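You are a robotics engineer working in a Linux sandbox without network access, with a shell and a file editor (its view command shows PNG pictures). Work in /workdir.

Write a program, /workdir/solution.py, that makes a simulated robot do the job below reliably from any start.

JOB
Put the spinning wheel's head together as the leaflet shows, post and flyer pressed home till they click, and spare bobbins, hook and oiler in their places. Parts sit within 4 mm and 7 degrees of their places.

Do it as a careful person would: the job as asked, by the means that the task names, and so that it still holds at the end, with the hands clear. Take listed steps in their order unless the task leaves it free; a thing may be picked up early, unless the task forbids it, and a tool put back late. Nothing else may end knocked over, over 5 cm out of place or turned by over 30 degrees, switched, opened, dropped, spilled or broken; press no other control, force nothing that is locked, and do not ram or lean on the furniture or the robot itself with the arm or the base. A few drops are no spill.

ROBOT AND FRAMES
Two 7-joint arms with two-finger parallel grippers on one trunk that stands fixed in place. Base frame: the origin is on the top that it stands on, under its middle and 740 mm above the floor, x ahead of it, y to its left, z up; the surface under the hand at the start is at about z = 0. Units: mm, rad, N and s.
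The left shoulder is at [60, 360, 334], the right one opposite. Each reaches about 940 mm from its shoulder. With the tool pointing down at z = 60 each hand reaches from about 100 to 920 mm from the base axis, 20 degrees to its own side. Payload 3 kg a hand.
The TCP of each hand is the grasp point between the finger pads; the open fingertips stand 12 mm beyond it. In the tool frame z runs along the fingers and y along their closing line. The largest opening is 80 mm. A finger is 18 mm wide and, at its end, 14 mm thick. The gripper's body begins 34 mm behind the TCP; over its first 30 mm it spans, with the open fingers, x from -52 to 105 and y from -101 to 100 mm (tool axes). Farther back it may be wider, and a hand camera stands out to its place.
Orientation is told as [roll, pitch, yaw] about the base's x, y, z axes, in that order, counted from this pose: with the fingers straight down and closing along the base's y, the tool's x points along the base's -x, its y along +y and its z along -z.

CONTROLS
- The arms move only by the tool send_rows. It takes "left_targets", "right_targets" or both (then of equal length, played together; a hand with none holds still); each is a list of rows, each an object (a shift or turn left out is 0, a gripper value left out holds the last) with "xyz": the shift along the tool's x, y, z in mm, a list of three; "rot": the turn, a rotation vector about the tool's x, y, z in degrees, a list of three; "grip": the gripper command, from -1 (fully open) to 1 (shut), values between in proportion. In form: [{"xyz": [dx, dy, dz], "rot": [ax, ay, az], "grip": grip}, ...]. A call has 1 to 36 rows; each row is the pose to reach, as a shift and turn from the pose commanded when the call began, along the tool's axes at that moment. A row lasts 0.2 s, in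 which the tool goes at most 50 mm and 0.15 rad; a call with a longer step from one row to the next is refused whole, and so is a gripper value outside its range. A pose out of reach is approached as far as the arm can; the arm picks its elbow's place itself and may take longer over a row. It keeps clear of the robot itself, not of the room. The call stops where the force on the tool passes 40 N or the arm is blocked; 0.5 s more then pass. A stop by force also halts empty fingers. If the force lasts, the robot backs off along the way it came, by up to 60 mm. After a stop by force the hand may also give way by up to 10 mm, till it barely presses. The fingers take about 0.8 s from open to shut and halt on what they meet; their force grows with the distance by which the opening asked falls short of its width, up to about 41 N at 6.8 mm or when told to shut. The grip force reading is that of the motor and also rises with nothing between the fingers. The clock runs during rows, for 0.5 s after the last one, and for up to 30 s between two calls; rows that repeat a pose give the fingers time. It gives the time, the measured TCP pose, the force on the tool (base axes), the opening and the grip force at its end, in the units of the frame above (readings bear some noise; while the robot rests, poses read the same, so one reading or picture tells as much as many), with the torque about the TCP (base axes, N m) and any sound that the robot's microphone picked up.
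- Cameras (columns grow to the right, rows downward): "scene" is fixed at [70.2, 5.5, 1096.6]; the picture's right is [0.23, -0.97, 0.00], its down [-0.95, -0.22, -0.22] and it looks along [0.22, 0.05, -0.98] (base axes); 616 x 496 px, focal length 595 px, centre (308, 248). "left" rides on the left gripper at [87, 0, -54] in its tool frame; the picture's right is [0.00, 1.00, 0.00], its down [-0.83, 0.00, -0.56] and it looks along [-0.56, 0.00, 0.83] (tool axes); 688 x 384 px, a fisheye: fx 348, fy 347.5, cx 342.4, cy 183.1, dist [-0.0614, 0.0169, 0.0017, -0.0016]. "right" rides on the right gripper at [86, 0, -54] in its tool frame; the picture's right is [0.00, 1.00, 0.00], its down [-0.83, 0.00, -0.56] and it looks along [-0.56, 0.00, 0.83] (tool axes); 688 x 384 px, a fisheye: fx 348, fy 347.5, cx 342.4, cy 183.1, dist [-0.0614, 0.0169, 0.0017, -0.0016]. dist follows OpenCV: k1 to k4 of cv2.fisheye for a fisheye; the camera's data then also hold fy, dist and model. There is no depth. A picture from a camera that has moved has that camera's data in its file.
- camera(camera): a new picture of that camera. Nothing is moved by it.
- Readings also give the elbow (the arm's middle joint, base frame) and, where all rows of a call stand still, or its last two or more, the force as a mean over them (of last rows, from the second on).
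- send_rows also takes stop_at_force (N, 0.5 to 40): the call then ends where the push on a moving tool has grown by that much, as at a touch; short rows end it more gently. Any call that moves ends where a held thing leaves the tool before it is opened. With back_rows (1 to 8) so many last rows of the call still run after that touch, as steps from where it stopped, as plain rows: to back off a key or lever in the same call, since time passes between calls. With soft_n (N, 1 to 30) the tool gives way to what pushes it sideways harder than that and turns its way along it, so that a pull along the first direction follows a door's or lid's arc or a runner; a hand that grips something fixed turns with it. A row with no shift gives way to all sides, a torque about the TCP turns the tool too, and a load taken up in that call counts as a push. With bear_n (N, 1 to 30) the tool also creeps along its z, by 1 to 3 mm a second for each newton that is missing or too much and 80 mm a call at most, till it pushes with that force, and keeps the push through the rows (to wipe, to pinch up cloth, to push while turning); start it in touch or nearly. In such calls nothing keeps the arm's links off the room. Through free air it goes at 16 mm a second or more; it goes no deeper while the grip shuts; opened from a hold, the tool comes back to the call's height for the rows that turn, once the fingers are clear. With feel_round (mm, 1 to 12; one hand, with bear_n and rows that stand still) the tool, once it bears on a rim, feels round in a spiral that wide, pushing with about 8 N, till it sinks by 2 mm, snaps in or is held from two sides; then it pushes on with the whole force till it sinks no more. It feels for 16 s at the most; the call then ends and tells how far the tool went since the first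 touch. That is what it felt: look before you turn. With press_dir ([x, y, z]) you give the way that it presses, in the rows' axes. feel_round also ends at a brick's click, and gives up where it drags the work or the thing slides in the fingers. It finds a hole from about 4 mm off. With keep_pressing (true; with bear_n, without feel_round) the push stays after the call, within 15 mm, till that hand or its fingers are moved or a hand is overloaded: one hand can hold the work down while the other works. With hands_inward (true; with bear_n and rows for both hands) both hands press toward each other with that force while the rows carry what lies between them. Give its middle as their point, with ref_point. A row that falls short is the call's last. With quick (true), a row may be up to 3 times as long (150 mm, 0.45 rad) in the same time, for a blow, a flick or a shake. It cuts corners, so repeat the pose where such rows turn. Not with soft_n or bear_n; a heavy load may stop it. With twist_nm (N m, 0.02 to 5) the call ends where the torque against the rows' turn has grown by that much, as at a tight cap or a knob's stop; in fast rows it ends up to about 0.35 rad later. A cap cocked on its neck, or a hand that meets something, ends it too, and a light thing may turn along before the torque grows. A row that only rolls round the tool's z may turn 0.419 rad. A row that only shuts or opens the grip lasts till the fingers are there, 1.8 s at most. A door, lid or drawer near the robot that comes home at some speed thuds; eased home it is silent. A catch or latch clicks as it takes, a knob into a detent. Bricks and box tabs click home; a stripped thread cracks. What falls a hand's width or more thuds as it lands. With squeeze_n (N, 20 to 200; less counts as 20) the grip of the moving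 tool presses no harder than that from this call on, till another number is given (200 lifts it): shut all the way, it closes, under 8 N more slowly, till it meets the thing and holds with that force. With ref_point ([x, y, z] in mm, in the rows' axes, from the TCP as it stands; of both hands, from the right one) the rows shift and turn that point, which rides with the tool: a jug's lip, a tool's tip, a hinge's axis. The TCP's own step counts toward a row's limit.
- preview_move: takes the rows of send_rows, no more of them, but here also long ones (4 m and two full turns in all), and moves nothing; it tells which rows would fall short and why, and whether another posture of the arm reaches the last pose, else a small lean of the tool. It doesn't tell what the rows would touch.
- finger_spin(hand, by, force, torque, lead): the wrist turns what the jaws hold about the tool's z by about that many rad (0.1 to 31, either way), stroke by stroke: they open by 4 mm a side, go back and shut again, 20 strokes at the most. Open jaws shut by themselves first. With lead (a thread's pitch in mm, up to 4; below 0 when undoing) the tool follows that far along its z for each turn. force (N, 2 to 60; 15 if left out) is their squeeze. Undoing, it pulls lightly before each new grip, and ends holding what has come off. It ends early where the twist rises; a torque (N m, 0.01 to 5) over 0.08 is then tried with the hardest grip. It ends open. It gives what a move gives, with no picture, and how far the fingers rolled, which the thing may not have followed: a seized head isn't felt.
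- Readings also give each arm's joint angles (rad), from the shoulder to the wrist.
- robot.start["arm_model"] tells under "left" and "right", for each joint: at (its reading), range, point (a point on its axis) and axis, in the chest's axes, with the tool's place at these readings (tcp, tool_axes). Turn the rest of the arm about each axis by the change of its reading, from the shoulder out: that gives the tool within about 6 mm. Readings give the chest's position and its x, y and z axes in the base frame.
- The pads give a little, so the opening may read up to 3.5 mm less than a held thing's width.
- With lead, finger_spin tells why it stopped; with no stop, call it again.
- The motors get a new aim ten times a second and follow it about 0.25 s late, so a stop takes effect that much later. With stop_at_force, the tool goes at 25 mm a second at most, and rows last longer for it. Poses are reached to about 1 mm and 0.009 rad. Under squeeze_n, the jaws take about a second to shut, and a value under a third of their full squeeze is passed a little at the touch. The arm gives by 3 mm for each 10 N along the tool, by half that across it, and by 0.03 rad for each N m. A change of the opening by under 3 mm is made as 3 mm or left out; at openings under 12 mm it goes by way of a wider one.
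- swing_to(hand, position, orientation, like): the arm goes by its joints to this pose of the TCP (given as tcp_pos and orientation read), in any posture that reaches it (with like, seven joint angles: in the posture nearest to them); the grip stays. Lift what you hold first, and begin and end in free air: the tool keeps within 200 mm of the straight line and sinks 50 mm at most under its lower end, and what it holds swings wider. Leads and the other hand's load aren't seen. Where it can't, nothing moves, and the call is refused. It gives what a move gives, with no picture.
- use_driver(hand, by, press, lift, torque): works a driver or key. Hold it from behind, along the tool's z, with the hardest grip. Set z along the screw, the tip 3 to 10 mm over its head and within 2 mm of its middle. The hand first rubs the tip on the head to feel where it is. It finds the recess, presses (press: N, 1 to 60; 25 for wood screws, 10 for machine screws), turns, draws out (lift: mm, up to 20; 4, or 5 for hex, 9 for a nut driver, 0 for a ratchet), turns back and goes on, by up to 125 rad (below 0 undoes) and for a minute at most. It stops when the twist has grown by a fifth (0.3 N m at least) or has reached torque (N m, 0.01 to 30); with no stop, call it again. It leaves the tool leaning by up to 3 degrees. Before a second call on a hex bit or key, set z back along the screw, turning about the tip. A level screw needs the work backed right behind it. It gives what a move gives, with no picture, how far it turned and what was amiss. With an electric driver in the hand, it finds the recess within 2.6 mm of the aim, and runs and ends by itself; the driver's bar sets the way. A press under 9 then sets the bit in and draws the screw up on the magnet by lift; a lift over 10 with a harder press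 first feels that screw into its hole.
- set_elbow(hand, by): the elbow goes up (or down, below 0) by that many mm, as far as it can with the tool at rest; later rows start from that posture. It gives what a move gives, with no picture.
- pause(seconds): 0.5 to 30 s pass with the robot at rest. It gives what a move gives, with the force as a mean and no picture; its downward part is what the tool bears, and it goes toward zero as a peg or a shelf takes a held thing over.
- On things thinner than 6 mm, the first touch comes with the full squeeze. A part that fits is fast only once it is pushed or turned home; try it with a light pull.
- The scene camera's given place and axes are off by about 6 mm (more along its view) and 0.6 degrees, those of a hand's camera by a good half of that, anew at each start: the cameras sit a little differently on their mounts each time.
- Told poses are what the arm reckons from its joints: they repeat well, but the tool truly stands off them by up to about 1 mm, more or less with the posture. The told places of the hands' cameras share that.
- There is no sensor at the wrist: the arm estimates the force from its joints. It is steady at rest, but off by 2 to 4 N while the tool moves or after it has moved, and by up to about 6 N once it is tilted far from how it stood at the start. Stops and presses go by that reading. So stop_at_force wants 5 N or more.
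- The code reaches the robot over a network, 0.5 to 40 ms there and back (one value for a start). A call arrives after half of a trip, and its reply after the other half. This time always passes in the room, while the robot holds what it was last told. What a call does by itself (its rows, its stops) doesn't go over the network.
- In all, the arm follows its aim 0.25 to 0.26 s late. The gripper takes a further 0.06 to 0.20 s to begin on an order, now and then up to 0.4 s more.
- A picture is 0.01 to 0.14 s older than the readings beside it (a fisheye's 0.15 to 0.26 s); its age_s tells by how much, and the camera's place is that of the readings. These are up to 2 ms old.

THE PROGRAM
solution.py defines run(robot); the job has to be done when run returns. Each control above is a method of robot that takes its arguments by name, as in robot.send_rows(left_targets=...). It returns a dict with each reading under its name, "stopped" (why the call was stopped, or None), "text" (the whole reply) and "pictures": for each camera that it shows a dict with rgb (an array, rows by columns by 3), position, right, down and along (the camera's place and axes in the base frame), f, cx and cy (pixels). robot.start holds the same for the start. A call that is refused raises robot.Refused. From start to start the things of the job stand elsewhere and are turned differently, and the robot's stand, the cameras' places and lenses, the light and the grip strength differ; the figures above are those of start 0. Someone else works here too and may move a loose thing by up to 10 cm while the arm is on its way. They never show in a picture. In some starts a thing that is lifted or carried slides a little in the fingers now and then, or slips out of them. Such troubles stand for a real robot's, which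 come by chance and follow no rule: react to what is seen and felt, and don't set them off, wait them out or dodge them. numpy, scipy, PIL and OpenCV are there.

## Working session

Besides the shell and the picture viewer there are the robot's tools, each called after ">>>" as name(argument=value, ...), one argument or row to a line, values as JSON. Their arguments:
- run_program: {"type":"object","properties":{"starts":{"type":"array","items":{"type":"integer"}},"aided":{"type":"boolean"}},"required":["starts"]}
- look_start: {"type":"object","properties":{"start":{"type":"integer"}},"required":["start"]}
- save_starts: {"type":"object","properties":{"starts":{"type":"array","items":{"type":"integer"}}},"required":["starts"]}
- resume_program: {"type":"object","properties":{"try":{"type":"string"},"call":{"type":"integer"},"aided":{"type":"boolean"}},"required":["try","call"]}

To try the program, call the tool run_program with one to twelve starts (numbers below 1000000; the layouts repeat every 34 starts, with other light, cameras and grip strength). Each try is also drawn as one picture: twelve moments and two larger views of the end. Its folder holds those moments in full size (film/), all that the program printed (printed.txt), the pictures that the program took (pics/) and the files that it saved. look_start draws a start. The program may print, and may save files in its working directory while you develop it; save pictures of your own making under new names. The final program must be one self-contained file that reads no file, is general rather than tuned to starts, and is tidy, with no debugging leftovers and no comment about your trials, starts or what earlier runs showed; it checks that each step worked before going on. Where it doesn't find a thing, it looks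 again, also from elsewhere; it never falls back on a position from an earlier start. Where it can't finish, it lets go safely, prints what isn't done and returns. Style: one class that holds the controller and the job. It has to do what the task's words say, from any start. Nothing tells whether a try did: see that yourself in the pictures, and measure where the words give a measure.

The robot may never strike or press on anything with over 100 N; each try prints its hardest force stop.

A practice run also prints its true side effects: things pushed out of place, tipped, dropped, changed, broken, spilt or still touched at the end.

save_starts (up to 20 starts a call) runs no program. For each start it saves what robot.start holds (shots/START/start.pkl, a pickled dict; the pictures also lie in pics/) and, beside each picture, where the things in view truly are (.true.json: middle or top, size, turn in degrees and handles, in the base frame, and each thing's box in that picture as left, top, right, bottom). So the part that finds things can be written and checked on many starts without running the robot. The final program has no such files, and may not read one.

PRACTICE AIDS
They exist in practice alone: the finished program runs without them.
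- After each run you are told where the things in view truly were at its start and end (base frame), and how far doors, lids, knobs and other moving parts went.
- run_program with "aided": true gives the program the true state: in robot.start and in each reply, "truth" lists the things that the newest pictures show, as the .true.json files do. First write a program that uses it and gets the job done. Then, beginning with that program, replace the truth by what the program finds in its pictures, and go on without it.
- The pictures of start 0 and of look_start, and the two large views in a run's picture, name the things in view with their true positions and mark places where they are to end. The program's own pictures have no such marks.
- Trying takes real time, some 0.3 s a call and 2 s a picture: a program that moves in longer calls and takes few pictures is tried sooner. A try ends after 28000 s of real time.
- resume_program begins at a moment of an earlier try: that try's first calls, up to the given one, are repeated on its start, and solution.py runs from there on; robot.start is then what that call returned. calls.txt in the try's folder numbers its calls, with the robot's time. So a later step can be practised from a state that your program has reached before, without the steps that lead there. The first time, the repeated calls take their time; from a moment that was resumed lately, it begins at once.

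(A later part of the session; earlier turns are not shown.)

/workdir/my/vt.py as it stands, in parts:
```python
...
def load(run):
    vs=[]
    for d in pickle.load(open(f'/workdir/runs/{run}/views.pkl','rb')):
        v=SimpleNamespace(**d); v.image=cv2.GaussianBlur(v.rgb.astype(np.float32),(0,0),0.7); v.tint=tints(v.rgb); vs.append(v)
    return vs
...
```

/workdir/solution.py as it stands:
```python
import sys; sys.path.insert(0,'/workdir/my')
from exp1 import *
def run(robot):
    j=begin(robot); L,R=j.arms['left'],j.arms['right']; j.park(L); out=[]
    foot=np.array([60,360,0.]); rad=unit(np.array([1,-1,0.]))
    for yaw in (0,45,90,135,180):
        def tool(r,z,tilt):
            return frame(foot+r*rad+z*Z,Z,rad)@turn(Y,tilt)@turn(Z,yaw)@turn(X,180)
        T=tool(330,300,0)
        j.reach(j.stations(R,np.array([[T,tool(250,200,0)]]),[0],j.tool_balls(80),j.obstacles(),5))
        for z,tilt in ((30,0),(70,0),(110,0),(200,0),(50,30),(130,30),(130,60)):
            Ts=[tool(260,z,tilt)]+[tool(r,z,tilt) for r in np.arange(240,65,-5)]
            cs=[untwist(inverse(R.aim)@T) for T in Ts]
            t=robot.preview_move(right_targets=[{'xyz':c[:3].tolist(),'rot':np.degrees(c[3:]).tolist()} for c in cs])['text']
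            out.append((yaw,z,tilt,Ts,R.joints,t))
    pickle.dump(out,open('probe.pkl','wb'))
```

```bash
cd /workdir/my/src; cat 6_tfind.py 7_handle.py
```

```text
    # ------------------------------------------------------------ finding

    def group(self, name):
        return [name] + [part for part, (carrier, _) in self.on.items() if carrier == name]

    def model_of(self, name):
        """The model of a thing with all that it carries."""
        return combined([(np.eye(4), MODELS[name])] + [(self.on[part][1], MODELS[part]) for part in self.group(name)[1:]])

    def move(self, name, pose):
        """Note a new pose of a thing, and with it those of the parts that it carries."""
        self.at[name] = pose
        self.at.update({part: pose @ self.on[part][1] for part in self.group(name)[1:]})

    def forget(self, name):
        for thing in self.group(name):
            self.at.pop(thing, None)

    def points_of(self, name):
        return carry(self.at[name], fill(MODELS[name].solids, 30)[:, :3])

    def overhead(self, views, masks, grid, stuff, z):
        """For each view a map of how much the spots at a height look like a stuff, and one of how well it shows them."""
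        maps = []
        for view, mask in zip(views, masks):
            points = (spot(inverse(self.eye(view)), (0, 0, z)) + grid @ self.eye(view)[:2, :3]).astype(np.float32)
            pixels = project(view, points)
            tint = sample(np.dstack([view.tint - self.table_tint[view.camera], mask.astype(np.float32)]), pixels)
            weight = in_picture(view, pixels) * (1 - tint[..., 2]) * view.focal[0] ** 2 / np.sum(points ** 2, -1)
            maps.append((likeness(tint[..., :2], stuff), np.minimum(weight, 2)))
        return np.float32(maps).swapaxes(0, 1)

    def guesses(self, name, model, views, area):
        """The resting poses of a model in an area that best match the colours in the views, with their scores."""
        inner = fill(model.solids, 9)[:, :3]
        size = np.ptp(inner, axis=0).max() + 18
        cell = float(np.clip(size / 30, 3, 8))
        grid = chart(area, cell)
        masks = [silhouettes(view, self.eye(view), self.bodies(view, self.group(name))) for view in views]
        found = []
        for tilt, roll in RESTS[name]:
            rest = resting(model, tilt, roll)
            layers = template(model, rest, cell)
            maps = [self.overhead(views, masks, grid, stuff, z) for stuff, z, _, _ in layers]
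            maps = [np.sum(like * weight, 0) / (weight.sum(0) + 0.08) for like, weight in maps]
            is_round = tilt % 180 == 0 and all(s.round for s in model.solids)
            for yaw in (0,) if is_round else range(0, 360, 6 if size > 200 else 12):
                score = 0
                for (_, _, points, weights), like in zip(layers, maps):
                    cells = np.rint(points @ turn(Z, yaw)[:2, :2].T / cell).astype(int)
                    span = np.abs(cells).max()
                    kernel = np.zeros((2 * span + 1,) * 2, np.float32)
                    np.add.at(kernel, tuple((cells + span).T), weights)
                    score = score + cv2.filter2D(like, -1, kernel, borderType=cv2.BORDER_CONSTANT)
                peaks = np.argwhere((score == cv2.dilate(score, np.ones((9, 9)))) & (score > 0.1))
                found += [(score[i, k], (tilt, roll), shift(*grid[i, k]) @ turn(Z, yaw) @ rest) for i, k in peaks]
        known, kept = self.obstacles(self.group(name)), []
        for score, rest, T in sorted(found, key=lambda guess: -guess[0])[:600]:
            points = carry(T, inner)
            rivals = [np.linalg.norm(points - carry(S, inner), axis=1).max() for _, other, S in kept if other == rest]
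            if len(rivals) < 4 and min(rivals, default=size) > 0.45 * size and distances(known, points).min() > -3:
                kept.append((score, rest, T))
        return [(score, T) for score, _, T in kept if score > 0.5 * kept[0][0]]

    def find(self, name, views, area=None):
        """Find a thing at rest in some views, together with what it carries; tell how well it matched."""
        model, best = self.model_of(name), None
        for score, T in self.guesses(name, model, views, area or self.top):
            item = sought(self.group(name), model, T, (8, 8, 0, 0, 0, 8), shift(*spot(T)))
            shown = self.showing(spot(T), views)
            blur = 6 * shown[-1].focal[0] / np.linalg.norm(spot(shown[-1].told) - spot(T)) * (1 if name in PARTS else 2)
            self.fit([item], shown, np.geomspace(max(blur, 3), 1.8, 4))
            item.rating = np.sqrt(score) * item.support * item.count / (item.count + 25)
            self.dbg_found.append((score, item))
            if best is None or item.rating > best.rating:
                best = item
        if best is None or best.rating < 0.15:
            return 0.0
        self.move(name, best.pose)
        return best.rating

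    def showing(self, point, views):
        """The three views that show a point largest."""
        def size(view):
            seen = spot(inverse(self.eye(view)), point)
            return in_picture(view, project(view, seen), 10) * view.focal[0] / np.linalg.norm(seen)
        return sorted(views, key=size)[-3:]

    def calibrate(self, views):
        """Match the large things and the cameras' places on their mounts together."""
        names = ['base', *SEATS, 'red bobbin', 'green bobbin']
        items = [sought([name], MODELS[name], self.at[name], (15, 15, 0, 0, 0, 3), shift(*spot(self.at[name]))) for name in names]
        self.fit(items, views, (12, 8, 5, 3, 2, 1.5), calibrate=True)
        for name, item in zip(names[:3], items):
            self.move(name, item.pose)

    def map_table(self, views):
        """Find how far the table reaches, and fence off the leaflets and whatever else is not of this job."""
        cell, self.keep_out = 10, []
        grid = chart(TABLE, cell)
        masks = [silhouettes(view, self.eye(view), self.bodies(view)) for view in views]
        like, weight = self.overhead(views, masks, grid, 'table', 0)
        bare = np.max(like * (weight > 0.05), 0) > 0.5
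        sides = grid[0, ndimage.binary_opening(bare, np.ones((5, 3))).any(0), 1]
        self.top = TABLE[0], (sides.min(), sides.max() + cell)
        other = ~bare & (weight.max(0) > 0.1) & (grid[..., 1] > sides.min()) & (grid[..., 1] < sides.max() - 30)
        paper = np.max(self.overhead(views, masks, grid, 'paper', 0)[0] * (weight > 0.05), 0) > 0.5
        sheets, count = ndimage.label(ndimage.binary_opening(ndimage.binary_closing(other & paper, np.ones((3, 3))), np.ones((3, 3))))
        for label in range(1, count + 1):
            sheet = sheets == label
            columns = np.flatnonzero(sheet.any(0))
            x, y = grid[np.argmax(sheet[:, columns], 0), columns].T
            if len(columns) > 15 and np.median(x) > 350:
                slope, offset = theilslopes(x, y)[:2]
                ends = np.array([(offset + slope * v - cell, v, 0) for v in y[np.abs(x - offset - slope * y) < 2 * cell][[0, -1]]])
                self.keep_out += easel(frame(ends.mean(0), Z, (1, -slope, 0)), np.linalg.norm(ends[1] - ends[0]) + 3 * cell)
        things = pack([(np.eye(4), ROOM[2:] + self.keep_out)] + [(T, MODELS[name].solids) for name, T in self.at.items()])
        other &= distances(things, np.c_[grid.reshape(-1, 2), np.full(other.size, 10)]).min(1).reshape(other.shape) > 15
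        blobs, _ = ndimage.label(ndimage.uniform_filter((other & (grid[..., 0] > 100)).astype(float), 8) > 0.72)
        for label in np.flatnonzero(np.bincount(blobs.ravel()) > 30)[1:]:
            middle, (length, width), yaw = cv2.minAreaRect(grid[blobs == label])
            self.keep_out.append(slab(length + 70, width + 70, 105, 'other', at=shift(*middle) @ turn(Z, yaw)))
        self.dbg_map = bare, other, paper

    def sweep(self, second=False):
        """Views from high above all along the table; a second sweep takes them from other places."""
        views = []
        for hand, y, roll in SWEEP:
            arm = self.arms[hand]
            options = [(ahead, up, more) for ahead in (0, 40, 80) for up in (0, 50) for more in (0, 20, -20)]
            tools = np.array([frame((330 + ahead + 50 * second, y + 120 * second, 470 + up), -Z, Y) @ turn(Z, roll + more)
                              for ahead, up, more in options]) @ inverse(CAMERA_MOUNT)
            costs = np.abs(options) @ (1 / 40, 1 / 50, 1 / 10)
            with suppress(Setback):
                if not arm.load:
                    self.reach(self.stations(arm, tools[:, None], costs, self.tool_balls(arm.width), self.obstacles(), 20))
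                    views.append(self.snap(hand))
        return views + [self.snap('scene')]

    def look(self, points, distance, unlike=(), arms=None, without=(), facing=None):
        """A view of some points from a free hand."""
        arms = arms or [arm for arm in self.arms.values() if not arm.load]
        return self.snap(self.reach(self.viewpoints(arms, points, distance, without, unlike, facing)).arm.hand)

    def survey(self):
        """Find all things, and learn how the cameras sit."""
        self.on = {part: (board, T) for board, seats in SEATS.items() for part, T in seats.items()}
        self.keep_out = [box((0, 800), (-2000, 2000), (0, 170), 'other'), box((470, 800), (-2000, 2000), (0, 280), 'other')]
        views, unknown = [], self.keep_out
        for second in (False, True):
            self.keep_out = unknown
            views += self.sweep(second)
            self.keep_out = []
            if all([name in self.at or self.find(name, views) for name in ('base', *SEATS)]):
                break
        else:
            raise Setback('the base or a board is not to be seen')
        self.calibrate(views)
        self.map_table(views)
        loose = [name for name in PARTS if name not in self.on]
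        for name in loose:
            self.find(name, views)
        for hand, board in (('right', 'bobbin board'), ('left', 'spindle board')):
            close = []
            for name in ('base', board, 'base'):
                with suppress(Setback):
                    close.append(self.look(self.points_of(name), 250, close, [self.arms[hand]], self.group(name)))
            views += close
        self.calibrate(views)
        self.map_table(views)
        for name in loose:
            self.locate(name, views)

    def locate(self, name, views=()):
        """Find a thing and make sure of it from close by, going on to further views until it is found."""
        last = spot(self.at[name]) if name in self.at else self.lost_at
        self.on.pop(name, None)
        self.forget(name)
        views = list(views)
        for attempt in range(4):
            if attempt == 0 and not views:
                with suppress(Setback):
                    views.append(self.look(last * (1, 1, 0) + 110 * np.array([X, Y, -X, -Y]), 400))
            elif attempt > 1:
                views += self.sweep(attempt > 2)
            if views and self.find(name, views):
                points, close = self.points_of(name), []
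                for _ in range(2):
                    with suppress(Setback):
                        close.append(self.look(points, 200 if name in PARTS else 300, close, without=self.group(name)))
                    if not close or self.find(name, close, around(points, 30)) > SURE:
                        return
                views += close
                self.forget(name)
        raise Setback(f'the {name} is not to be found')
    # ------------------------------------------------------------ planning

    def place_of(self, name):
        return self.at['base'] @ PLACES[name]

    def tilt_costs(self, tools):
        tilt = angle(tools[:, :3, 2], -Z)
        return np.where(tilt < 100, (tilt / 70) ** 2, np.inf)

    def pick_stations(self, arm, name, hold):
        """Stations from which a part can be taken with a hold; the fourth pose of their paths grips it."""
        turns = PARTS[name].turns
        tools = self.at[name] @ (np.vstack([turns, FLIP @ turns]) if name in REVERSIBLE else turns) @ hold.pose
        paths = np.stack([tools @ shift(z=-back) for back in (55, 35, 15, 0)] + [shift(z=45) @ tools], 1)
        return self.stations(arm, paths, self.tilt_costs(tools), self.tool_balls(opening(hold)), self.obstacles(), 0.3)

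    def place_stations(self, arm, name, hold):
        """Stations from which a part can be put in its place; at the fifth pose of their paths it is let go."""
        places = self.place_of(name) @ PARTS[name].turns
        tools = [places @ short_of(name, mm) @ hold.pose for mm in np.linspace(PARTS[name].entry + 15, hold.early, 5)]
        paths = np.stack(tools + [tools[-1] @ shift(z=-away) for away in (20, 50)], 1)
        return self.stations(arm, paths, self.tilt_costs(paths[:, 0]), self.tool_balls(hold.width + 8), self.obstacles([name]), 0.3)

    def push_stations(self, arm, face, way, without, partner=RESTING):
        """Stations from which shut fingertips push the middle of a face `way` mm along its z."""
        tips = np.vstack([ANY_ROLL @ turn(Y, side * tilt) @ shift(9 * side, 0, -12) for tilt in (10, 30, 50, 70, 85) for side in (1, -1)])
        paths = np.stack([shift(z=45) @ face @ shift(z=-20) @ tips] + [face @ shift(z=z) @ tips for z in np.linspace(-20, way, 4)], 1)
        return self.stations(arm, paths, 0.3 * self.tilt_costs(paths[:, 0]), self.tool_balls(0), self.obstacles(without), 3, partner)

    def whorl_stations(self, arm, partner=RESTING):
        """Stations from which a hand pushes the spindle home and keeps it there."""
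        out = max(-spot(inverse(self.place_of('spindle')) @ self.at['spindle'])[2], 0)
        return self.push_stations(arm, self.place_of('spindle') @ shift(z=-WHORL - out), out, ['spindle'], partner)

    def backings(self, station):
        """Stations from which the other hand backs the spindle while a part is threaded on from this one."""
        return self.whorl_stations(self.other(station.arm), follow(station.arm, station.joints, station.path)[[0, 4, 6]])

    def placings(self, name, grasps):
        """For grasps (cost, arm, hold), the ways to put a part in its place, the best first."""
        found = [(cost + station.cost, hold, station) for cost, arm, hold in grasps if hold.early is not None
                 for station in islice(self.place_stations(arm, name, hold), 4 if name in THREADED else 2)]
        unbacked = []
        for _, hold, station in sorted(found, key=lambda way: way[0])[:40]:
            if name not in THREADED or next(self.backings(station), None):
                yield hold, station
            elif name != 'flyer':
                unbacked.append((hold, station))
        yield from unbacked

    def grasps(self, name):
        """The hands and holds that can take a part, each with its cost."""
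        picks = [(next(self.pick_stations(arm, name, hold), None), hold) for arm in self.arms.values() for hold in PARTS[name].holds]
        return [(pick.cost + hold.cost, pick.arm, hold) for pick, hold in picks if pick]

    def fitting_grasps(self, name):
        """Some hands and holds with which a part can be put in its place, wherever it lies now."""
        grasps = [(hold.cost, arm, hold) for arm in self.arms.values() for hold in PARTS[name].holds]
        return list({(station.arm.hand, id(hold)): (station.arm, hold)
                     for hold, station in islice(self.placings(name, grasps), 16)}.values())

    def free_poses(self, name):
        """Poses in which a part can rest on bare table with room about it, in no order."""
        grid = chart(((200, 620), (max(self.top[1][0] + 100, -600), self.top[1][1] - 100)), 20).reshape(-1, 2)
        others = pack([(np.eye(4), ROOM[1:] + self.keep_out)] + [(T, MODELS[n].solids) for n, T in self.at.items() if n != name])
        room = np.minimum(distances(others, np.c_[grid, np.full(len(grid), 15)]).min(1), 90)
        spots = grid[room > 0.7 * room.max()]
        for _ in range(400):
            tilt, roll = RESTS[name][self.random.integers(len(RESTS[name]))]
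            T = shift(*self.random.choice(spots)) @ turn(Z, self.random.uniform(0, 360)) @ resting(MODELS[name], tilt, roll)
            balls = fill(MODELS[name].solids)
            steady = tilt in STEADY.get(name, (tilt,))
            if steady and clearance(others, carry(T[None], balls[:, :3]), balls[:, 3])[0] > 15:
                yield T

    def detour(self, name, grasps, wanted):
        """A grasp and a resting pose by way of which a part can be taken anew with one of the wanted grasps."""
        before = self.at.get(name)
        try:
            for T in islice(self.free_poses(name), 80):
                self.at[name] = T
                if not wanted or any(next(self.pick_stations(arm, name, hold), None) for arm, hold in wanted):
                    for _, arm, hold in sorted(grasps, key=lambda grasp: grasp[0])[:12]:
                        if next(self.pick_stations(arm, name, hold), None):
                            return arm, hold, T
        finally:
            self.forget(name)
            if before is not None:
                self.at[name] = before
        raise Setback(f'there is nowhere to set the {name} down')

    def better_base(self, name):
        """A pose near by to which the base can slide, and in which a part can be put in its place."""
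        now, balls = self.at['base'], fill(MODELS['base'].solids, 9)
        others = pack([(np.eye(4), ROOM[1:] + self.keep_out)]
                      + [(T, MODELS[n].solids) for n, T in self.at.items() if n not in self.group('base')])
        snug = min(clearance(others, carry(now[None], balls[:, :3]), balls[:, 3])[0] - 1, 6)
        poses = [shift(*way) @ self.first_base @ turn(Z, yaw) for far in (20, 40) for yaw in (0, 11, -11, 22, -22)
                 for way in far * ANY_ROLL[::3, :3, 0]]
        try:
            for T in sorted(poses, key=lambda T: -distances(TRUNK, spot(T @ PLACES[name])[None]).min()):
                slide = np.array([between(now, T, share) for share in (0.25, 0.5, 0.75, 1)])
                if clearance(others, carry(slide, balls[:, :3]), balls[:, 3]).min() > snug:
                    self.move('base', T)
                    if self.fitting_grasps(name):
                        return T
        finally:
            self.move('base', now)
        raise Setback(f'no hand can bring the {name} to its place')
```

```bash
cd /workdir/my/src; cat 8_do.py; cd ..; cat build.sh devjob.py fake.py ft.py
```

```text
    # ------------------------------------------------------------ taking and setting down

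    def refit(self, name, views, reaches=(10, 6, 3.5, 2, 1.5), held=None):
        """Match a thing that stands on the table anew, with all that it carries, and with what an arm holds."""
        items = [sought(self.group(name), self.model_of(name), self.at[name], (4, 4, 0.3, 0.1, 0.1, 2), shift(*spot(self.at[name])))]
        if held:
            items.append(sought([held.load], MODELS[held.load], held.grip, (2, 0.3, 2, 0.4, 2.5, 0.4), np.eye(4), held.hand))
        self.fit(items, views, reaches)
        if items[0].count > 60 and items[0].support < SEEN:
            return False
        self.move(name, items[0].pose)
        if held and items[1].support > SEEN:
            held.grip = items[1].pose
        return True

    def recheck(self, name, view):
        """Match a part anew from close by; tell whether it is there."""
        if name in self.on and not self.refit(self.on[name][0], [view]):
            return False
        item = sought([name], MODELS[name], self.at[name], (3, 3, 0.5, 0.7, 0.7, 3), shift(*spot(self.at[name])))
        self.fit([item], [view], (4, 2.5, 1.5) if name in self.on else (9, 6, 3.5, 2, 1.5))
        if item.support > SEEN:
            self.at[name] = item.pose
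        return item.support > SEEN

    def take(self, arm, name, hold):
        self.jaws(arm, opening(hold))
        path, before = self.reach(self.pick_stations(arm, name, hold)).path, self.at[name]
        if not self.recheck(name, self.snap(arm.hand)):
            self.locate(self.on[name][0] if name in self.on else name)
            raise Setback(f'the {name} had moved')
        path = self.at[name] @ inverse(before) @ path
        arm.aim, arm.way_out = arm.tool, [path[0]]
        self.send(arm, path[1:3])
        arm.aim = arm.tool
        self.send(arm, [path[3]], stop_at_force=10)
        if np.linalg.norm(spot(arm.tool) - spot(path[3])) > 3:
            raise Setback(f'the fingers met something beside the {name}')
        self.jaws(arm, 0, squeeze_n=PARTS[name].squeeze)
        if not -4 < arm.width - hold.width < 2:
            self.jaws(arm, opening(hold))
            raise Setback(f'the fingers did not close on the {name}')
        miss = spot(inverse(arm.tool) @ path[3])
        arm.load, arm.hold, arm.grip = name, hold, shift(miss[0], 0, miss[2]) @ inverse(hold.pose)
        self.on.pop(name, None)
        self.forget(name)
        arm.way_out = [path[4]]
        self.withdraw(arm)

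    def withdraw(self, arm):
        way, arm.way_out = arm.way_out, []
        if way and self.send(arm, way):
            raise Setback(f'the {arm.hand} hand was stopped as it drew back')

    def let_go(self, arm, clear):
        name, arm.load = arm.load, None
        self.jaws(arm, min(arm.hold.width + clear, 80))
        self.at[name] = arm.tool @ arm.grip
        arm.way_out = [arm.aim @ shift(z=-50)]

    def set_down(self, arm, pose):
        """Put what a hand holds down to rest in a pose."""
        name, self.at[arm.load] = arm.load, pose
        stations = list(islice(self.pick_stations(arm, name, arm.hold), 4))
        self.forget(name)
        path = self.reach(station._replace(path=station.path[[4, 3]], joints=follow(arm, station.joints, station.path)[4])
                          for station in stations).path
        arm.way_out = [path[0]]
        self.send(arm, [shift(z=8) @ path[1]])
        self.send(arm, [shift(z=-1.5) @ path[1]], step=2, stop_at_force=6)
        self.let_go(arm, 14)
        self.withdraw(arm)
        self.at[name] = path[1] @ inverse(arm.hold.pose)

    def slide_base(self, pose):
        """Draw the base by its post to another pose."""
        change, ways = pose @ inverse(self.at['base']), []
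        for hold in [hold for hold in PARTS['post'].holds if hold.early == 0]:
            tools = self.at['post'] @ HALF_TURNS @ hold.pose
            paths = np.stack([tools @ shift(z=-55), tools @ shift(z=-20), tools], 1)
            for arm in self.arms.values():
                for station in self.stations(arm, paths, self.tilt_costs(tools), self.tool_balls(opening(hold)), self.obstacles(), 0.3):
                    way = follow(arm, station.joints, np.vstack([station.path, change @ station.path[::-1]]))
                    if way is not None and self.arm_gaps(arm, link_poses(arm, way), self.obstacles(self.group('base')), RESTING).min() > 5:
                        ways.append((station.cost, hold, station))
        for _, hold, station in sorted(ways, key=lambda way: way[0])[:4]:
            arm = station.arm
            self.jaws(arm, opening(hold))
            if self.go(station):
                self.send(arm, station.path[1:])
                self.jaws(arm, 0, squeeze_n=200)
                self.send(arm, [change @ station.path[2]], step=6, stop_at_force=20)
                self.move('base', arm.tool @ inverse(station.path[2]) @ self.at['base'])
                self.jaws(arm, opening(hold))
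                self.send(arm, [arm.aim @ shift(z=-55)])
                self.refit('base', [self.snap(arm.hand)])
                return
        raise Setback('no hand can draw the base')

    def fetch(self, name):
        """Get a part into a hand in such a way that it can be put in its place."""
        for _ in range(3):
            if name not in self.at:
                self.locate(name)
            grasps = self.grasps(name)
            if not grasps:
                raise Setback(f'no hand can take the {name}')
            for hold, station in islice(self.placings(name, grasps), 1):
                self.take(station.arm, name, hold)
                return station.arm
            wanted = self.fitting_grasps(name)
            if wanted:
                arm, hold, pose = self.detour(name, grasps, wanted)
                self.take(arm, name, hold)
                self.set_down(arm, pose)
            else:
                self.slide_base(self.better_base(name))
        raise Setback(f'there is no way to bring the {name} to its place')

    # ------------------------------------------------------------ putting in place

    def back_spindle(self, stations, beside):
        """Push the spindle home with shut fingertips and leave them there."""
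        station = self.reach(stations, beside)
        arm = station.arm
        self.jaws(arm, 0)
        arm.way_out = [station.path[1], station.path[0]]
        self.send(arm, [station.path[1]])
        self.send(arm, [station.path[-1] @ np.eye(4)], step=6)
        self.on['spindle'] = 'base', PLACES['spindle']
        self.move('base', self.at['base'])

    def observe(self, arm, point):
        """A view of a point from the other hand and from the side, or no view."""
        other = self.other(arm)
        side = unit(arm.tool[:3, 1] * np.sign(arm.tool[:3, 1] @ (other.shoulder - point)) + 0.8 * Z)
        with suppress(Setback):
            if not other.way_out:
                points = point + 20 * np.array([X, Y, Z, -X, -Y, -Z])
                self.reach(self.viewpoints([other], points, 230, facing=side, partner=arm.joints, beside=arm), beside=True)
                return [self.snap(other.hand)]
        return []

    def enter(self, arm, roll, offsets):
        """Feel a held part's tip into its hole or onto its pin; give the offset at which it went, or None."""
        name, entry = arm.load, PARTS[arm.load].entry
        for offset in offsets:
            goal = self.place_of(name) @ roll @ shift(*offset)
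            before, within = (goal @ short_of(name, mm) @ inverse(arm.grip) for mm in (entry + 4, entry - 8))
            self.send(arm, [before])
            self.send(arm, [within], step=2, stop_at_force=7)
            went = np.linalg.norm(spot(arm.tool) - spot(within)) < 3
            if went and name in ('spindle', *THREADED):
                mouth = self.place_of(name)
                self.refit('base', [self.snap(arm.hand)], (12, 7, 3.5, 2))
                went = abs(spot(inverse(mouth) @ self.place_of(name))[2]) < 3
            if went:
                return goal
            self.send(arm, [before])
        return None

    def press_home(self, arm, way, most):
        """Push on in short steps until the part clicks, then take the push off again."""
        start = arm.aim
        for depth in np.arange(1.5, 20, 1.5):
            if self.clicked or -arm.force @ way > most or self.send(arm, [shift(*depth * way) @ start]):
                break
        if not self.clicked:
            raise Setback(f'the {arm.load} did not click')

    def put(self, arm):
        """Bring the part in a hand to its place and let it go there."""
        name, hold, other = arm.load, arm.hold, self.other(arm)
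        station = self.reach(station for _, station in self.placings(name, [(0, arm, hold)]))
        roll = PARTS[name].turns[station.index]
        if name in THREADED:
            try:
                self.back_spindle(self.backings(station), True)
            except Setback:
                if name == 'flyer':
                    raise
        self.clicked, goal = False, None
        for attempt, offsets in enumerate(PROBES):
            views = self.observe(arm, spot(self.place_of(name))) if attempt == 1 else []
            if not self.refit('base', views + [self.snap(arm.hand)], held=arm):
                self.withdraw(other)
                self.locate('base')
                raise Setback('the base had moved')
            arm.aim, arm.way_out = arm.tool, [station.path[0]]
            goal = self.enter(arm, roll, offsets)
            if goal is not None:
                break
            self.withdraw(arm)
        else:
            raise Setback(f'the {name} did not find its way in')
        way = -short_of(name, 1)[2, 3] * goal[:3, 2]
        end = goal @ short_of(name, hold.early) @ inverse(arm.grip)
        beyond = 0 if hold.early or name in ('spindle', *THREADED) else 3
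        self.send(arm, [shift(*beyond * way) @ end], step=4, stop_at_force=9)
        if name in ('post', 'flyer'):
            self.press_home(arm, way, 34 if name == 'post' else 28)
        elif (spot(end) - spot(arm.tool)) @ way > 4:
            raise Setback(f'the {name} stuck on its way in')
        if beyond or name == 'flyer':
            self.send(arm, [shift(*-way * max(-arm.force @ way, 0) * 0.3) @ arm.aim if beyond else end])
        self.withdraw(other)
        self.let_go(arm, 8)
        self.withdraw(arm)
        self.on[name] = 'base', PLACES[name] @ short_of(name, hold.early * (name == 'spindle'))
        self.move('base', self.at['base'])

    def in_place(self, name, views):
        """Whether some views show a part in its place."""
        self.refit('base', views)
        item = sought([name], MODELS[name], self.at[name], (0.5, 0.5, 3, 1, 1, 0.1), self.at[name])
        self.fit([item], views, (5, 3, 2, 1.5))
        return item.support > SEEN and abs(spot(inverse(self.at[name]) @ item.pose)[2]) < 4

    def mount(self, name):
        arm = next((arm for arm in self.arms.values() if arm.load == name), None) or self.fetch(name)
        self.put(arm)
        self.in_place(name, [self.snap(arm.hand)])
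        if name == 'spindle':
            self.back_spindle(merge(*(self.whorl_stations(arm) for arm in self.arms.values()), key=lambda s: s.cost), False)
            for arm in self.arms.values():
                self.withdraw(arm)
#!/bin/bash
cd /workdir/my; python3 - <<'P'
import glob
open('sol.py','w').write('\n\n'.join(open(f).read().rstrip('\n')+'\n' for f in sorted(glob.glob('src/*.py'))))
P
"""dev subclass: truth-based world, logging"""
import sys; sys.path.insert(0,'/workdir/my')
from sol import *
import sol, pickle, time, json
np.set_printoptions(precision=2,suppress=True,linewidth=200)
ON_SB={'spindle':shift(1,-67.5,47)@ALONG_X@shift(z=-61.3),'hook':shift(-75,2.5,6),'inner pin':shift(0,77.5,65),'outer pin':shift(75,77.5,65)}
ON_BB={'washer':shift(-85,-66.7,25)@ALONG_X,'empty bobbin':shift(12.5,-65.5,45.7)@ALONG_X,'red bobbin':shift(70,2.6,62.5),'green bobbin':shift(70,77.6,62.5),'flyer':shift(-16.8,27.3,38)@ALONG_X}
def world_of(things,leaf=None):
    th={t['name']:t for t in things}; W={}
    def P(t,z=0): return shift(t['centre'][0],t['centre'][1],z)@turn(Z,t['yaw'])
    if 'spinning head base' in th: W['base']=P(th['spinning head base'])
    if 'spinning head leaflet' in th and leaf is not None: leaf+=easel(P(th['spinning head leaflet'])@shift(y=-96.5)@turn(Z,90),420)
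    if 'spindle parts board' in th: W['spindle board']=P(th['spindle parts board'])
    elif 'blue threading hook' in th: W['spindle board']=P(th['blue threading hook'])@shift(75,-2)
    if 'bobbin board' in th: W['bobbin board']=P(th['bobbin board'])
    elif 'red wool bobbin' in th: W['bobbin board']=P(th['red wool bobbin'])@shift(-70,-9)
    for b,on in (('spindle board',ON_SB),('bobbin board',ON_BB)):
        if b in W: W.update({n:W[b]@T for n,T in on.items()})
    if 'bearing post' in th:
        t=th['bearing post']; W['post']=P(t,18)@turn(Z,180)@ALONG_X@shift(z=-50.5) if t['tilt'] else P(t,24)
    if 'tension knob' in th:
        t=th['tension knob']; W['knob']=P(t,11)@ALONG_X@shift(z=-2) if t['tilt'] else P(t,18)
    if 'yellow oiler' in th: W['oiler']=P(th['yellow oiler'])
    return W
def layout(n,leaf=None):
    th=[]
    for c in ['scene','left','right']: th+=json.load(open(f'/workdir/shots/{n}/pics/000_{c}.true.json'))['things']
    return world_of(th,leaf)
class Timed:
    def __init__(s,r): s.truths=[]; s.r=r; s.t={}; s.start=r.start; s.Refused=r.Refused
    def __getattr__(s,n):
        def f(**k):
            t=time.time()
            try:
                r=getattr(s.r,n)(**k)
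                if n=='camera' and 'truth' in r: s.truths.append(r['truth'])
                return r
            finally: a=s.t.setdefault(n,[0,0]); a[0]+=1; a[1]+=time.time()-t
        return f
class Dev(Job):
    def __init__(s,robot):
        s.views=[]; s.t0=time.time(); s.tag=''
        super().__init__(Timed(robot))
    def snap(s,camera):
        v=super().snap(camera); v.tag=s.tag; v.at=dict(s.at); v.clock=s.reply['clock']; v.mount=dict(s.mount); s.views.append(v); return v
    def swing(s,arm,joints):
        try: super().swing(arm,joints)
        except s.robot.Refused as e:
            o=s.other(arm); way=np.linspace(arm.joints,joints,9)
            print('REFUSED',e,arm.hand,arm.joints.tolist(),np.round(joints,3).tolist(),o.joints.tolist(),ball_gaps(*s.hull(link_poses(arm,way)),*s.hull(link_poses(o,o.joints))),s.arm_gaps(arm,link_poses(arm,way),s.obstacles()))
            c=untwist(inverse(arm.aim)@link_poses(arm,joints)[0,6])
            print(s.robot.preview_move(**{arm.hand+'_targets':[{'xyz':c[:3].tolist(),'rot':np.degrees(c[3:]).tolist()}]})['text'])
            raise
    def save(s):
        print('real',round(time.time()-s.t0),'cpu',round(time.process_time()),{k:(v[0],round(v[1])) for k,v in s.robot.t.items()})
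        pickle.dump([{k:x for k,x in vars(v).items() if k not in('image','tint')} for v in s.views],open('views.pkl','wb'))
"""kinematic fake robot for offline planning tests"""
from devjob import *
import pickle
class Fake:
    class Refused(Exception): pass
    def __init__(s,n):
        s.start=pickle.load(open(f'/workdir/shots/{n}/start.pkl','rb')); s.r=dict(s.start); s.job=None; s.log=[]
    def put(s,hand,q):
        arm=s.job.arms[hand]; T=link_poses(arm,q)[0,6]
        s.r=dict(s.r); s.r[hand+'_tcp_pos']=spot(T); s.r[hand+'_orientation']=Rotation.from_matrix(T[:3,:3]@POINTING_DOWN).as_euler('xyz'); s.r[hand+'_joint angles']=np.array(q); s.r['stopped']=None
    def swing_to(s,hand,position,orientation,like):
        s.put(hand,like); s.log.append(('swing',hand)); return s.r
    def send_rows(s,**k):
        s.log.append(('rows',))
        for hand in HANDS:
            rows=k.get(hand+'_targets')
            if rows:
                arm=s.job.arms[hand]; T0=link_poses(arm,arm.joints)[0,6]
                way=follow(arm,arm.joints,[T0@twist(np.r_[r.get('xyz',[0,0,0]),np.radians(r.get('rot',[0,0,0]))]) for r in rows])
                s.put(hand,way[-1])
                if 'grip' in rows[-1]: s.r[hand+'_gripper_width']=40*(1-rows[-1]['grip'])
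        return s.r
"""run solution.py on the kinematic fake first"""
import sys,runpy; sys.path.insert(0,'/workdir/my')
import devjob; from fake import Fake
f=Fake(int(sys.argv[1])); init=devjob.Dev.__init__
def patched(s,r): init(s,r); f.job=s
devjob.Dev.__init__=patched; f.preview_move=lambda **k:{'text':''}
runpy.run_path('/workdir/solution.py')['run'](f); print('ok',len(f.log))
```

View /workdir/start0/pics/000_scene.png

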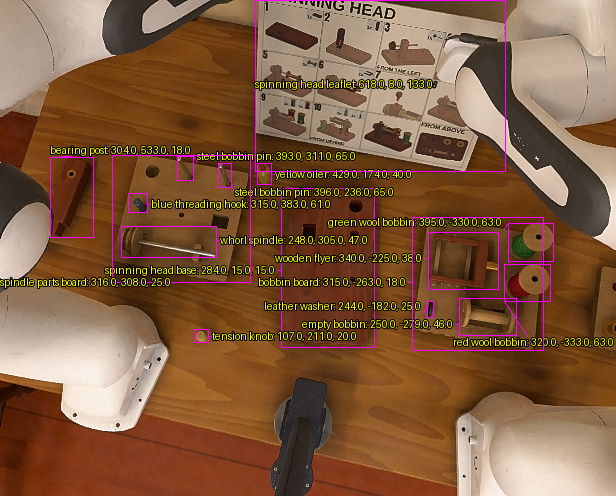

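```bash
cd /workdir; ls runs; cat my/vt.py my/sv.py my/exp1.py; python3 -c "
import json
d=json.load(open('shots/0/pics/000_scene.true.json'))
for t in d['things']: print(t)
print([k for k in d])
"
```

```text
002_start1
004_start0
005_start0
006_start0
007_start0
008_start0
009_start0
010_start0
011_start0
012_start0
013_start0
014_start0
015_start0
016_start0
017_start0
018_start34
018_start35
018_start36
018_start37
018_start38
018_start39
018_start40
018_start41
018_start42
018_start43
018_start44
018_start45
019_start0
020_start0
"""offline vision test helpers"""
import sys; sys.path.insert(0,'/workdir/my')
from sol import *
import sol, pickle, time
from lib import tile, rmat
np.set_printoptions(precision=3,suppress=True,linewidth=200)
def view_of(l):
    v=read_picture(l['pic']); v.camera=l['hand']; st=l['st']; v.tools={}
    for h in HANDS:
        T=shift(*st[h+'_tcp_pos']); T[:3,:3]=rmat(st[h+'_orientation']); v.tools[h]=T
    if v.camera in HANDS: v.tools[v.camera]=v.told@inverse(CAMERA_MOUNT)
    v.widths={h:st[h+'_gripper_width'] for h in HANDS}; v.rgb=l['pic']['rgb']
    return v
def item(name,T,sigma=(5,5,0,0,0,.05),hand=None,only=None,model=None,axes=None):
    return SimpleNamespace(name=name,model=model or MODELS[name],pose=T,hand=hand,only=only,sigma=np.array(sigma,float),axes=shift(*T[:3,3]) if axes is None else axes)
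def overlay(job,views,idx,scale=2,crop=None,pad=15,only=None):
    ims=[]
    for v in idx:
        im=cv2.resize(np.clip(views[v].rgb*1.25,0,255).astype(np.uint8),None,fx=scale,fy=scale,interpolation=cv2.INTER_CUBIC); allp=[]
        for vv,i,line,miss,clear,slope in job.dbg:
            if vv!=v or (only is not None and i not in only): continue
            allp.append(line.pixels)
            for p,m,c in list(zip(line.pixels,miss,clear))[::2]:
                q=((p+.5)*scale).astype(int)
                im[q[1]-(scale>2):q[1]+1,q[0]-(scale>2):q[0]+1]=(0,255,0) if abs(m)<1 and c>.3 else (0,200,255)
        if crop and allp:
            p=np.vstack(allp); a=np.maximum(p.min(0)-pad,0)*scale; b=(p.max(0)+pad)*scale
            im=im[int(a[1]):int(b[1]),int(a[0]):int(b[0])]
        ims.append(im[::-1,::-1] if views[v].lens is not None else im)
    return ims
def chains(job,i):
    acc={}
    for vv,ii,line,miss,clear,slope in job.dbg:
        if ii!=i: continue
        mm=miss/np.linalg.norm(slope,axis=1)
        for r in np.unique(line.run):
            k=(line.run==r)&(clear>.4)&(line.weight>.9)
            if k.sum()>5: acc.setdefault(tuple(np.round(line.points[line.run==r][:,2].mean(keepdims=True)).astype(int))+(int(r),),[]).append(np.median(mm[k]))
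    print({(int(k[0]),k[1]):'%.2f(%d)'%(np.median(v),len(v)) for k,v in sorted(acc.items())})
def load(run):
    vs=[]
    for d in pickle.load(open(f'/workdir/runs/{run}/views.pkl','rb')):
        v=SimpleNamespace(**d); v.image=cv2.GaussianBlur(v.rgb.astype(np.float32),(0,0),0.7); v.tint=tints(v.rgb); vs.append(v)
    return vs
def job(n):
    from fake import Fake, layout
    f=Fake(n%34); j=Job(f); f.job=j; j.at=layout(n%34); return j
"""sv.py run idx,idx [cols] : views with model overlays as believed at the time"""
from vt import *
run=sys.argv[1]; vs=load(run); idx=[int(i) for i in sys.argv[2].split(',')] if len(sys.argv)>2 else range(len(vs))
j=job(int(run.split('start')[1])); ims=[]
print([(i,v.camera[0],v.tag,round(v.clock)) for i,v in enumerate(vs)] if len(vs)<30 else len(vs))
for i in [i for i in idx if i<len(vs)]:
    v=vs[i]; j.at=dict(v.at); j.mount=v.mount
    im=np.clip(v.rgb*1.35,0,255).astype(np.uint8).copy()
    if len(sys.argv)<5:
        P=dict(j.at); P.update({l:v.tools[h]@g for h,(w,l,g) in v.holds.items() if l})
        for n,T in P.items():
            if 'board' in n or n=='leaflet': continue
            l=j.traced(v,j.eye(v),MODELS[n],T,pack(j.bodies(v,[n])),4)
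            for p in l.pixels.round().astype(int): im[p[1],p[0]]=(0,255,255)
    im=np.ascontiguousarray(im[::-1,::-1] if v.lens is not None else im); cv2.putText(im,'%d %s'%(i,v.camera),(5,15),0,.5,(255,255,255),1); ims.append(im)
tile(ims,int(sys.argv[3]) if len(sys.argv)>3 else 2,'v.png')
from devjob import *
def say(j,arm,what):
    r=j.reply; h=arm.hand
    print('%-14s t=%.1f stop=%s aim-tool'%(what,r['clock'],r['stopped']),spot(arm.aim)-spot(arm.tool),'F',arm.force,'tq',np.array(r[h+'_ft_torque']),'w',arm.width,'gf',r[h+'_grip_force'],{k:v for k,v in r.items() if 'sound' in k or 'heard' in k},flush=True)
def press(j,arm,way,force,rows=5,**k):
    d=arm.aim[:3,:3].T@way
    j.note(j.robot.send_rows(**{arm.hand+'_targets':[{'xyz':[0,0,0]}]*rows},bear_n=force,press_dir=d.tolist(),**k)); print('   TEXT',[l for l in j.reply['text'].split('\n') if not l.startswith(('left','right','chest','clock'))])
    arm.aim=arm.tool
def take(j,name,plan):
    c,hold,pick,place=plan; arm=pick.arm; j.tag=name
    print('== take',name,arm.hand,round(c,1),'hold',hold.pose[:3,3],hold.pose[:3,2],hold.pose[:3,0],hold.width)
    j.jaws(arm,min(hold.width+14,80))
    assert j.go(pick)
    j.snap(arm.hand)
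    j.send(arm,[pick.path[2]]); say(j,arm,'near'); arm.aim=arm.tool
    j.send(arm,[pick.path[3]],stop_at_force=10); say(j,arm,'at')
    j.jaws(arm,0,squeeze_n=PARTS[name].squeeze); say(j,arm,'shut')
    arm.load=name; arm.grip=inverse(arm.tool)@j.at.pop(name)
    j.snap(arm.hand)
    j.send(arm,[pick.path[4]]); say(j,arm,'lifted')
    j.snap(arm.hand)
    arm.grip=inverse(hold.pose)
    return arm,hold
def where(j,arm,goal): return untwist(inverse(goal)@arm.tool@arm.grip)*(1,1,1,57.3,57.3,57.3)
def truth(j,*names):
    for c in ('scene',):
        r=j.robot.camera(camera=c)
        for t in r.get('truth',[]):
            if any(n in t['name'] for n in names): print('   TRUTH',t['name'],t['centre'],t['yaw'],t['tilt'],t['foot_top_z'])
from vt import item
def begin(robot,run=None):
    if 'arm_model' not in robot.start: robot.start['arm_model']=pickle.load(open('/workdir/shots/0/start.pkl','rb'))['arm_model']
    j=Dev(robot); c=pickle.load(open('/workdir/my/cal10.pkl','rb')); j.at=c['at']; j.mount=c['mount']; j.at.pop('leaflet',0); layout(0,j.keep_out)
    if run:
        c=pickle.load(open(f'/workdir/runs/{run}/state.pkl','rb')); j.at=c['at']
        for h,(l,g) in c['loads'].items(): j.arms[h].load,j.arms[h].grip=l,g
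    return j
def end(j):
    j.save(); pickle.dump({'at':j.at,'loads':{h:(a.load,a.grip) for h,a in j.arms.items()}},open('state.pkl','wb'))
def pts(j,n): return carry(j.at[n],fill(MODELS[n].solids,30)[:,:3])
def refit(j,views,sigmas,reaches=(5,3,2,1.5)):
    its=[]
    for n,s in sigmas.items():
        a=[a for a in j.arms.values() if a.load==n]
        its.append(item(n,a[0].grip,s,hand=a[0].hand,axes=np.eye(4)) if a else item(n,j.at[n],s,axes=j.at[n]))
    old=[i.pose for i in its]; j.fit(its,views,reaches)
    for i,o in zip(its,old):
        print('   fit',i.name,untwist(inverse(o)@i.pose)*(1,1,1,57.3,57.3,57.3),'sup %.2f n %d'%(i.support,i.count),i.spread*(1,1,1,57.3,57.3,57.3))
        if i.hand: j.arms[i.hand].grip=i.pose
        else: j.at[i.name]=i.pose
def look(j,hands,points,d,k=1,without=(),facing=None,beside=False):
    vs=[]
    for i in range(k):
        kw={'partner':j.other(j.arms[hands[0]]).joints} if beside else {}
        st=j.reach(j.viewpoints([j.arms[h] for h in hands],points,d,without,vs,facing,**kw),beside); vs.append(j.snap(st.arm.hand))
    return vs
def nearest_roll(goal,grip,ref):
    return min([goal@turn(Z,r) for r in np.arange(0,360,.5)],key=lambda T:-np.trace((T@inverse(grip))[:3,:3].T@ref[:3,:3]))
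def thread(j,name,arm,hold,z_home,lead,sig):
    st=j.reach(j.place_stations(arm,name,hold,arm.grip)); say(j,arm,'over')
    goal=nearest_roll(j.at['spindle']@shift(z=z_home),arm.grip,st.path[0]); entry=SHAFT-z_home+lead
    def to(z): return goal@shift(z=z)@inverse(arm.grip)
    def show(): print('      at',spot(inverse(goal)@arm.tool@arm.grip)-(0,0,entry),(inverse(goal)@arm.tool@arm.grip)[:2,2]*57.3)
    j.send(arm,[to(entry+8)]); say(j,arm,'8'); show(); arm.aim=arm.tool
    v=j.snap(arm.hand); refit(j,[v],{name:sig},(3,2,1.5))
    j.send(arm,[to(entry+3)]); say(j,arm,'3'); show(); j.snap(arm.hand)
    j.send(arm,[to(entry-10)],step=2,stop_at_force=6); say(j,arm,'in10'); show(); j.snap(arm.hand); truth(j,'whorl')
    j.send(arm,[to(hold.early+.5)],step=5,stop_at_force=6); say(j,arm,'in'); show(); j.snap(arm.hand)
    j.jaws(arm,hold.width+10); say(j,arm,'open'); j.at[name]=arm.tool@arm.grip; arm.load=None
    j.send(arm,[arm.aim@shift(z=-50)]); j.snap(arm.hand)
    truth(j,'head base','whorl',name)
{'name': 'spinning head base', 'centre': [284.0, 15.0, 15.0], 'size': [290.0, 160.0, 30.0], 'yaw': -171.0, 'tilt': 0, 'foot_top_z': [0.0, 30.0], 'box': [281, 188, 374, 347]}
{'name': 'whorl spindle', 'centre': [248.0, 305.0, 47.0], 'size': [54.0, 54.0, 170.0], 'yaw': -10.0, 'tilt': 90, 'foot_top_z': [20.0, 74.0], 'box': [121, 226, 216, 257]}
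{'name': 'leather washer', 'centre': [244.0, -182.0, 25.0], 'size': [28.0, 28.0, 5.0], 'yaw': -177.0, 'tilt': 90, 'foot_top_z': [10.0, 40.0], 'box': [427, 301, 433, 317]}
{'name': 'empty bobbin', 'centre': [250.0, -279.0, 46.0], 'size': [52.0, 52.0, 85.0], 'yaw': -177.0, 'tilt': 90, 'foot_top_z': [18.0, 74.0], 'box': [459, 298, 516, 335]}
{'name': 'tension knob', 'centre': [107.0, 211.0, 20.0], 'size': [22.0, 22.0, 40.0], 'yaw': 160.0, 'tilt': 0, 'foot_top_z': [0.0, 40.0], 'box': [195, 329, 208, 342]}
{'name': 'blue threading hook', 'centre': [315.0, 383.0, 61.0], 'size': [14.0, 14.0, 109.0], 'yaw': -88.0, 'tilt': 0, 'foot_top_z': [6.0, 115.0], 'box': [128, 193, 147, 212]}
{'name': 'yellow oiler', 'centre': [429.0, 174.0, 40.0], 'size': [24.0, 24.0, 80.0], 'yaw': -45.0, 'tilt': 0, 'foot_top_z': [0.0, 80.0], 'box': [257, 163, 271, 184]}
{'name': 'steel bobbin pin', 'centre': [396.0, 236.0, 65.0], 'size': [8.0, 8.0, 118.0], 'yaw': -88.0, 'tilt': 0, 'foot_top_z': [6.0, 124.0], 'box': [218, 163, 231, 187]}
{'name': 'red wool bobbin', 'centre': [320.0, -333.0, 63.0], 'size': [52.0, 52.0, 85.0], 'yaw': -87.0, 'tilt': 0, 'foot_top_z': [20.0, 105.0], 'box': [504, 264, 550, 301]}
{'name': 'steel bobbin pin', 'centre': [393.0, 311.0, 65.0], 'size': [8.0, 8.0, 118.0], 'yaw': -88.0, 'tilt': 0, 'foot_top_z': [6.0, 124.0], 'box': [177, 156, 193, 180]}
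{'name': 'green wool bobbin', 'centre': [395.0, -330.0, 63.0], 'size': [52.0, 52.0, 85.0], 'yaw': -87.0, 'tilt': 0, 'foot_top_z': [20.0, 105.0], 'box': [508, 223, 553, 261]}
{'name': 'bearing post', 'centre': [304.0, 533.0, 18.0], 'size': [36.0, 40.0, 152.0], 'yaw': 176.0, 'tilt': 90, 'foot_top_z': [0.0, 36.0], 'box': [50, 157, 93, 237]}
{'name': 'wooden flyer', 'centre': [340.0, -225.0, 38.0], 'size': [18.0, 95.0, 120.0], 'yaw': 90.0, 'tilt': 90, 'foot_top_z': [29.0, 47.0], 'box': [428, 232, 498, 289]}
{'name': 'spinning head leaflet', 'centre': [618.0, 8.0, 133.0], 'size': [420.0, 193.0, 265.0], 'yaw': -89.0, 'tilt': 0, 'foot_top_z': [0.0, 265.0], 'box': [255, 0, 505, 171]}
{'name': 'bobbin board', 'centre': [315.0, -263.0, 18.0], 'size': [220.0, 215.0, 36.0], 'yaw': -87.0, 'tilt': 0, 'foot_top_z': [0.0, 36.0], 'box': [412, 217, 543, 350]}
{'name': 'spindle parts board', 'centre': [316.0, 308.0, 25.0], 'size': [220.0, 215.0, 50.0], 'yaw': -88.0, 'tilt': 0, 'foot_top_z': [0.0, 50.0], 'box': [112, 155, 250, 282]}
['time_s', 'things']
```

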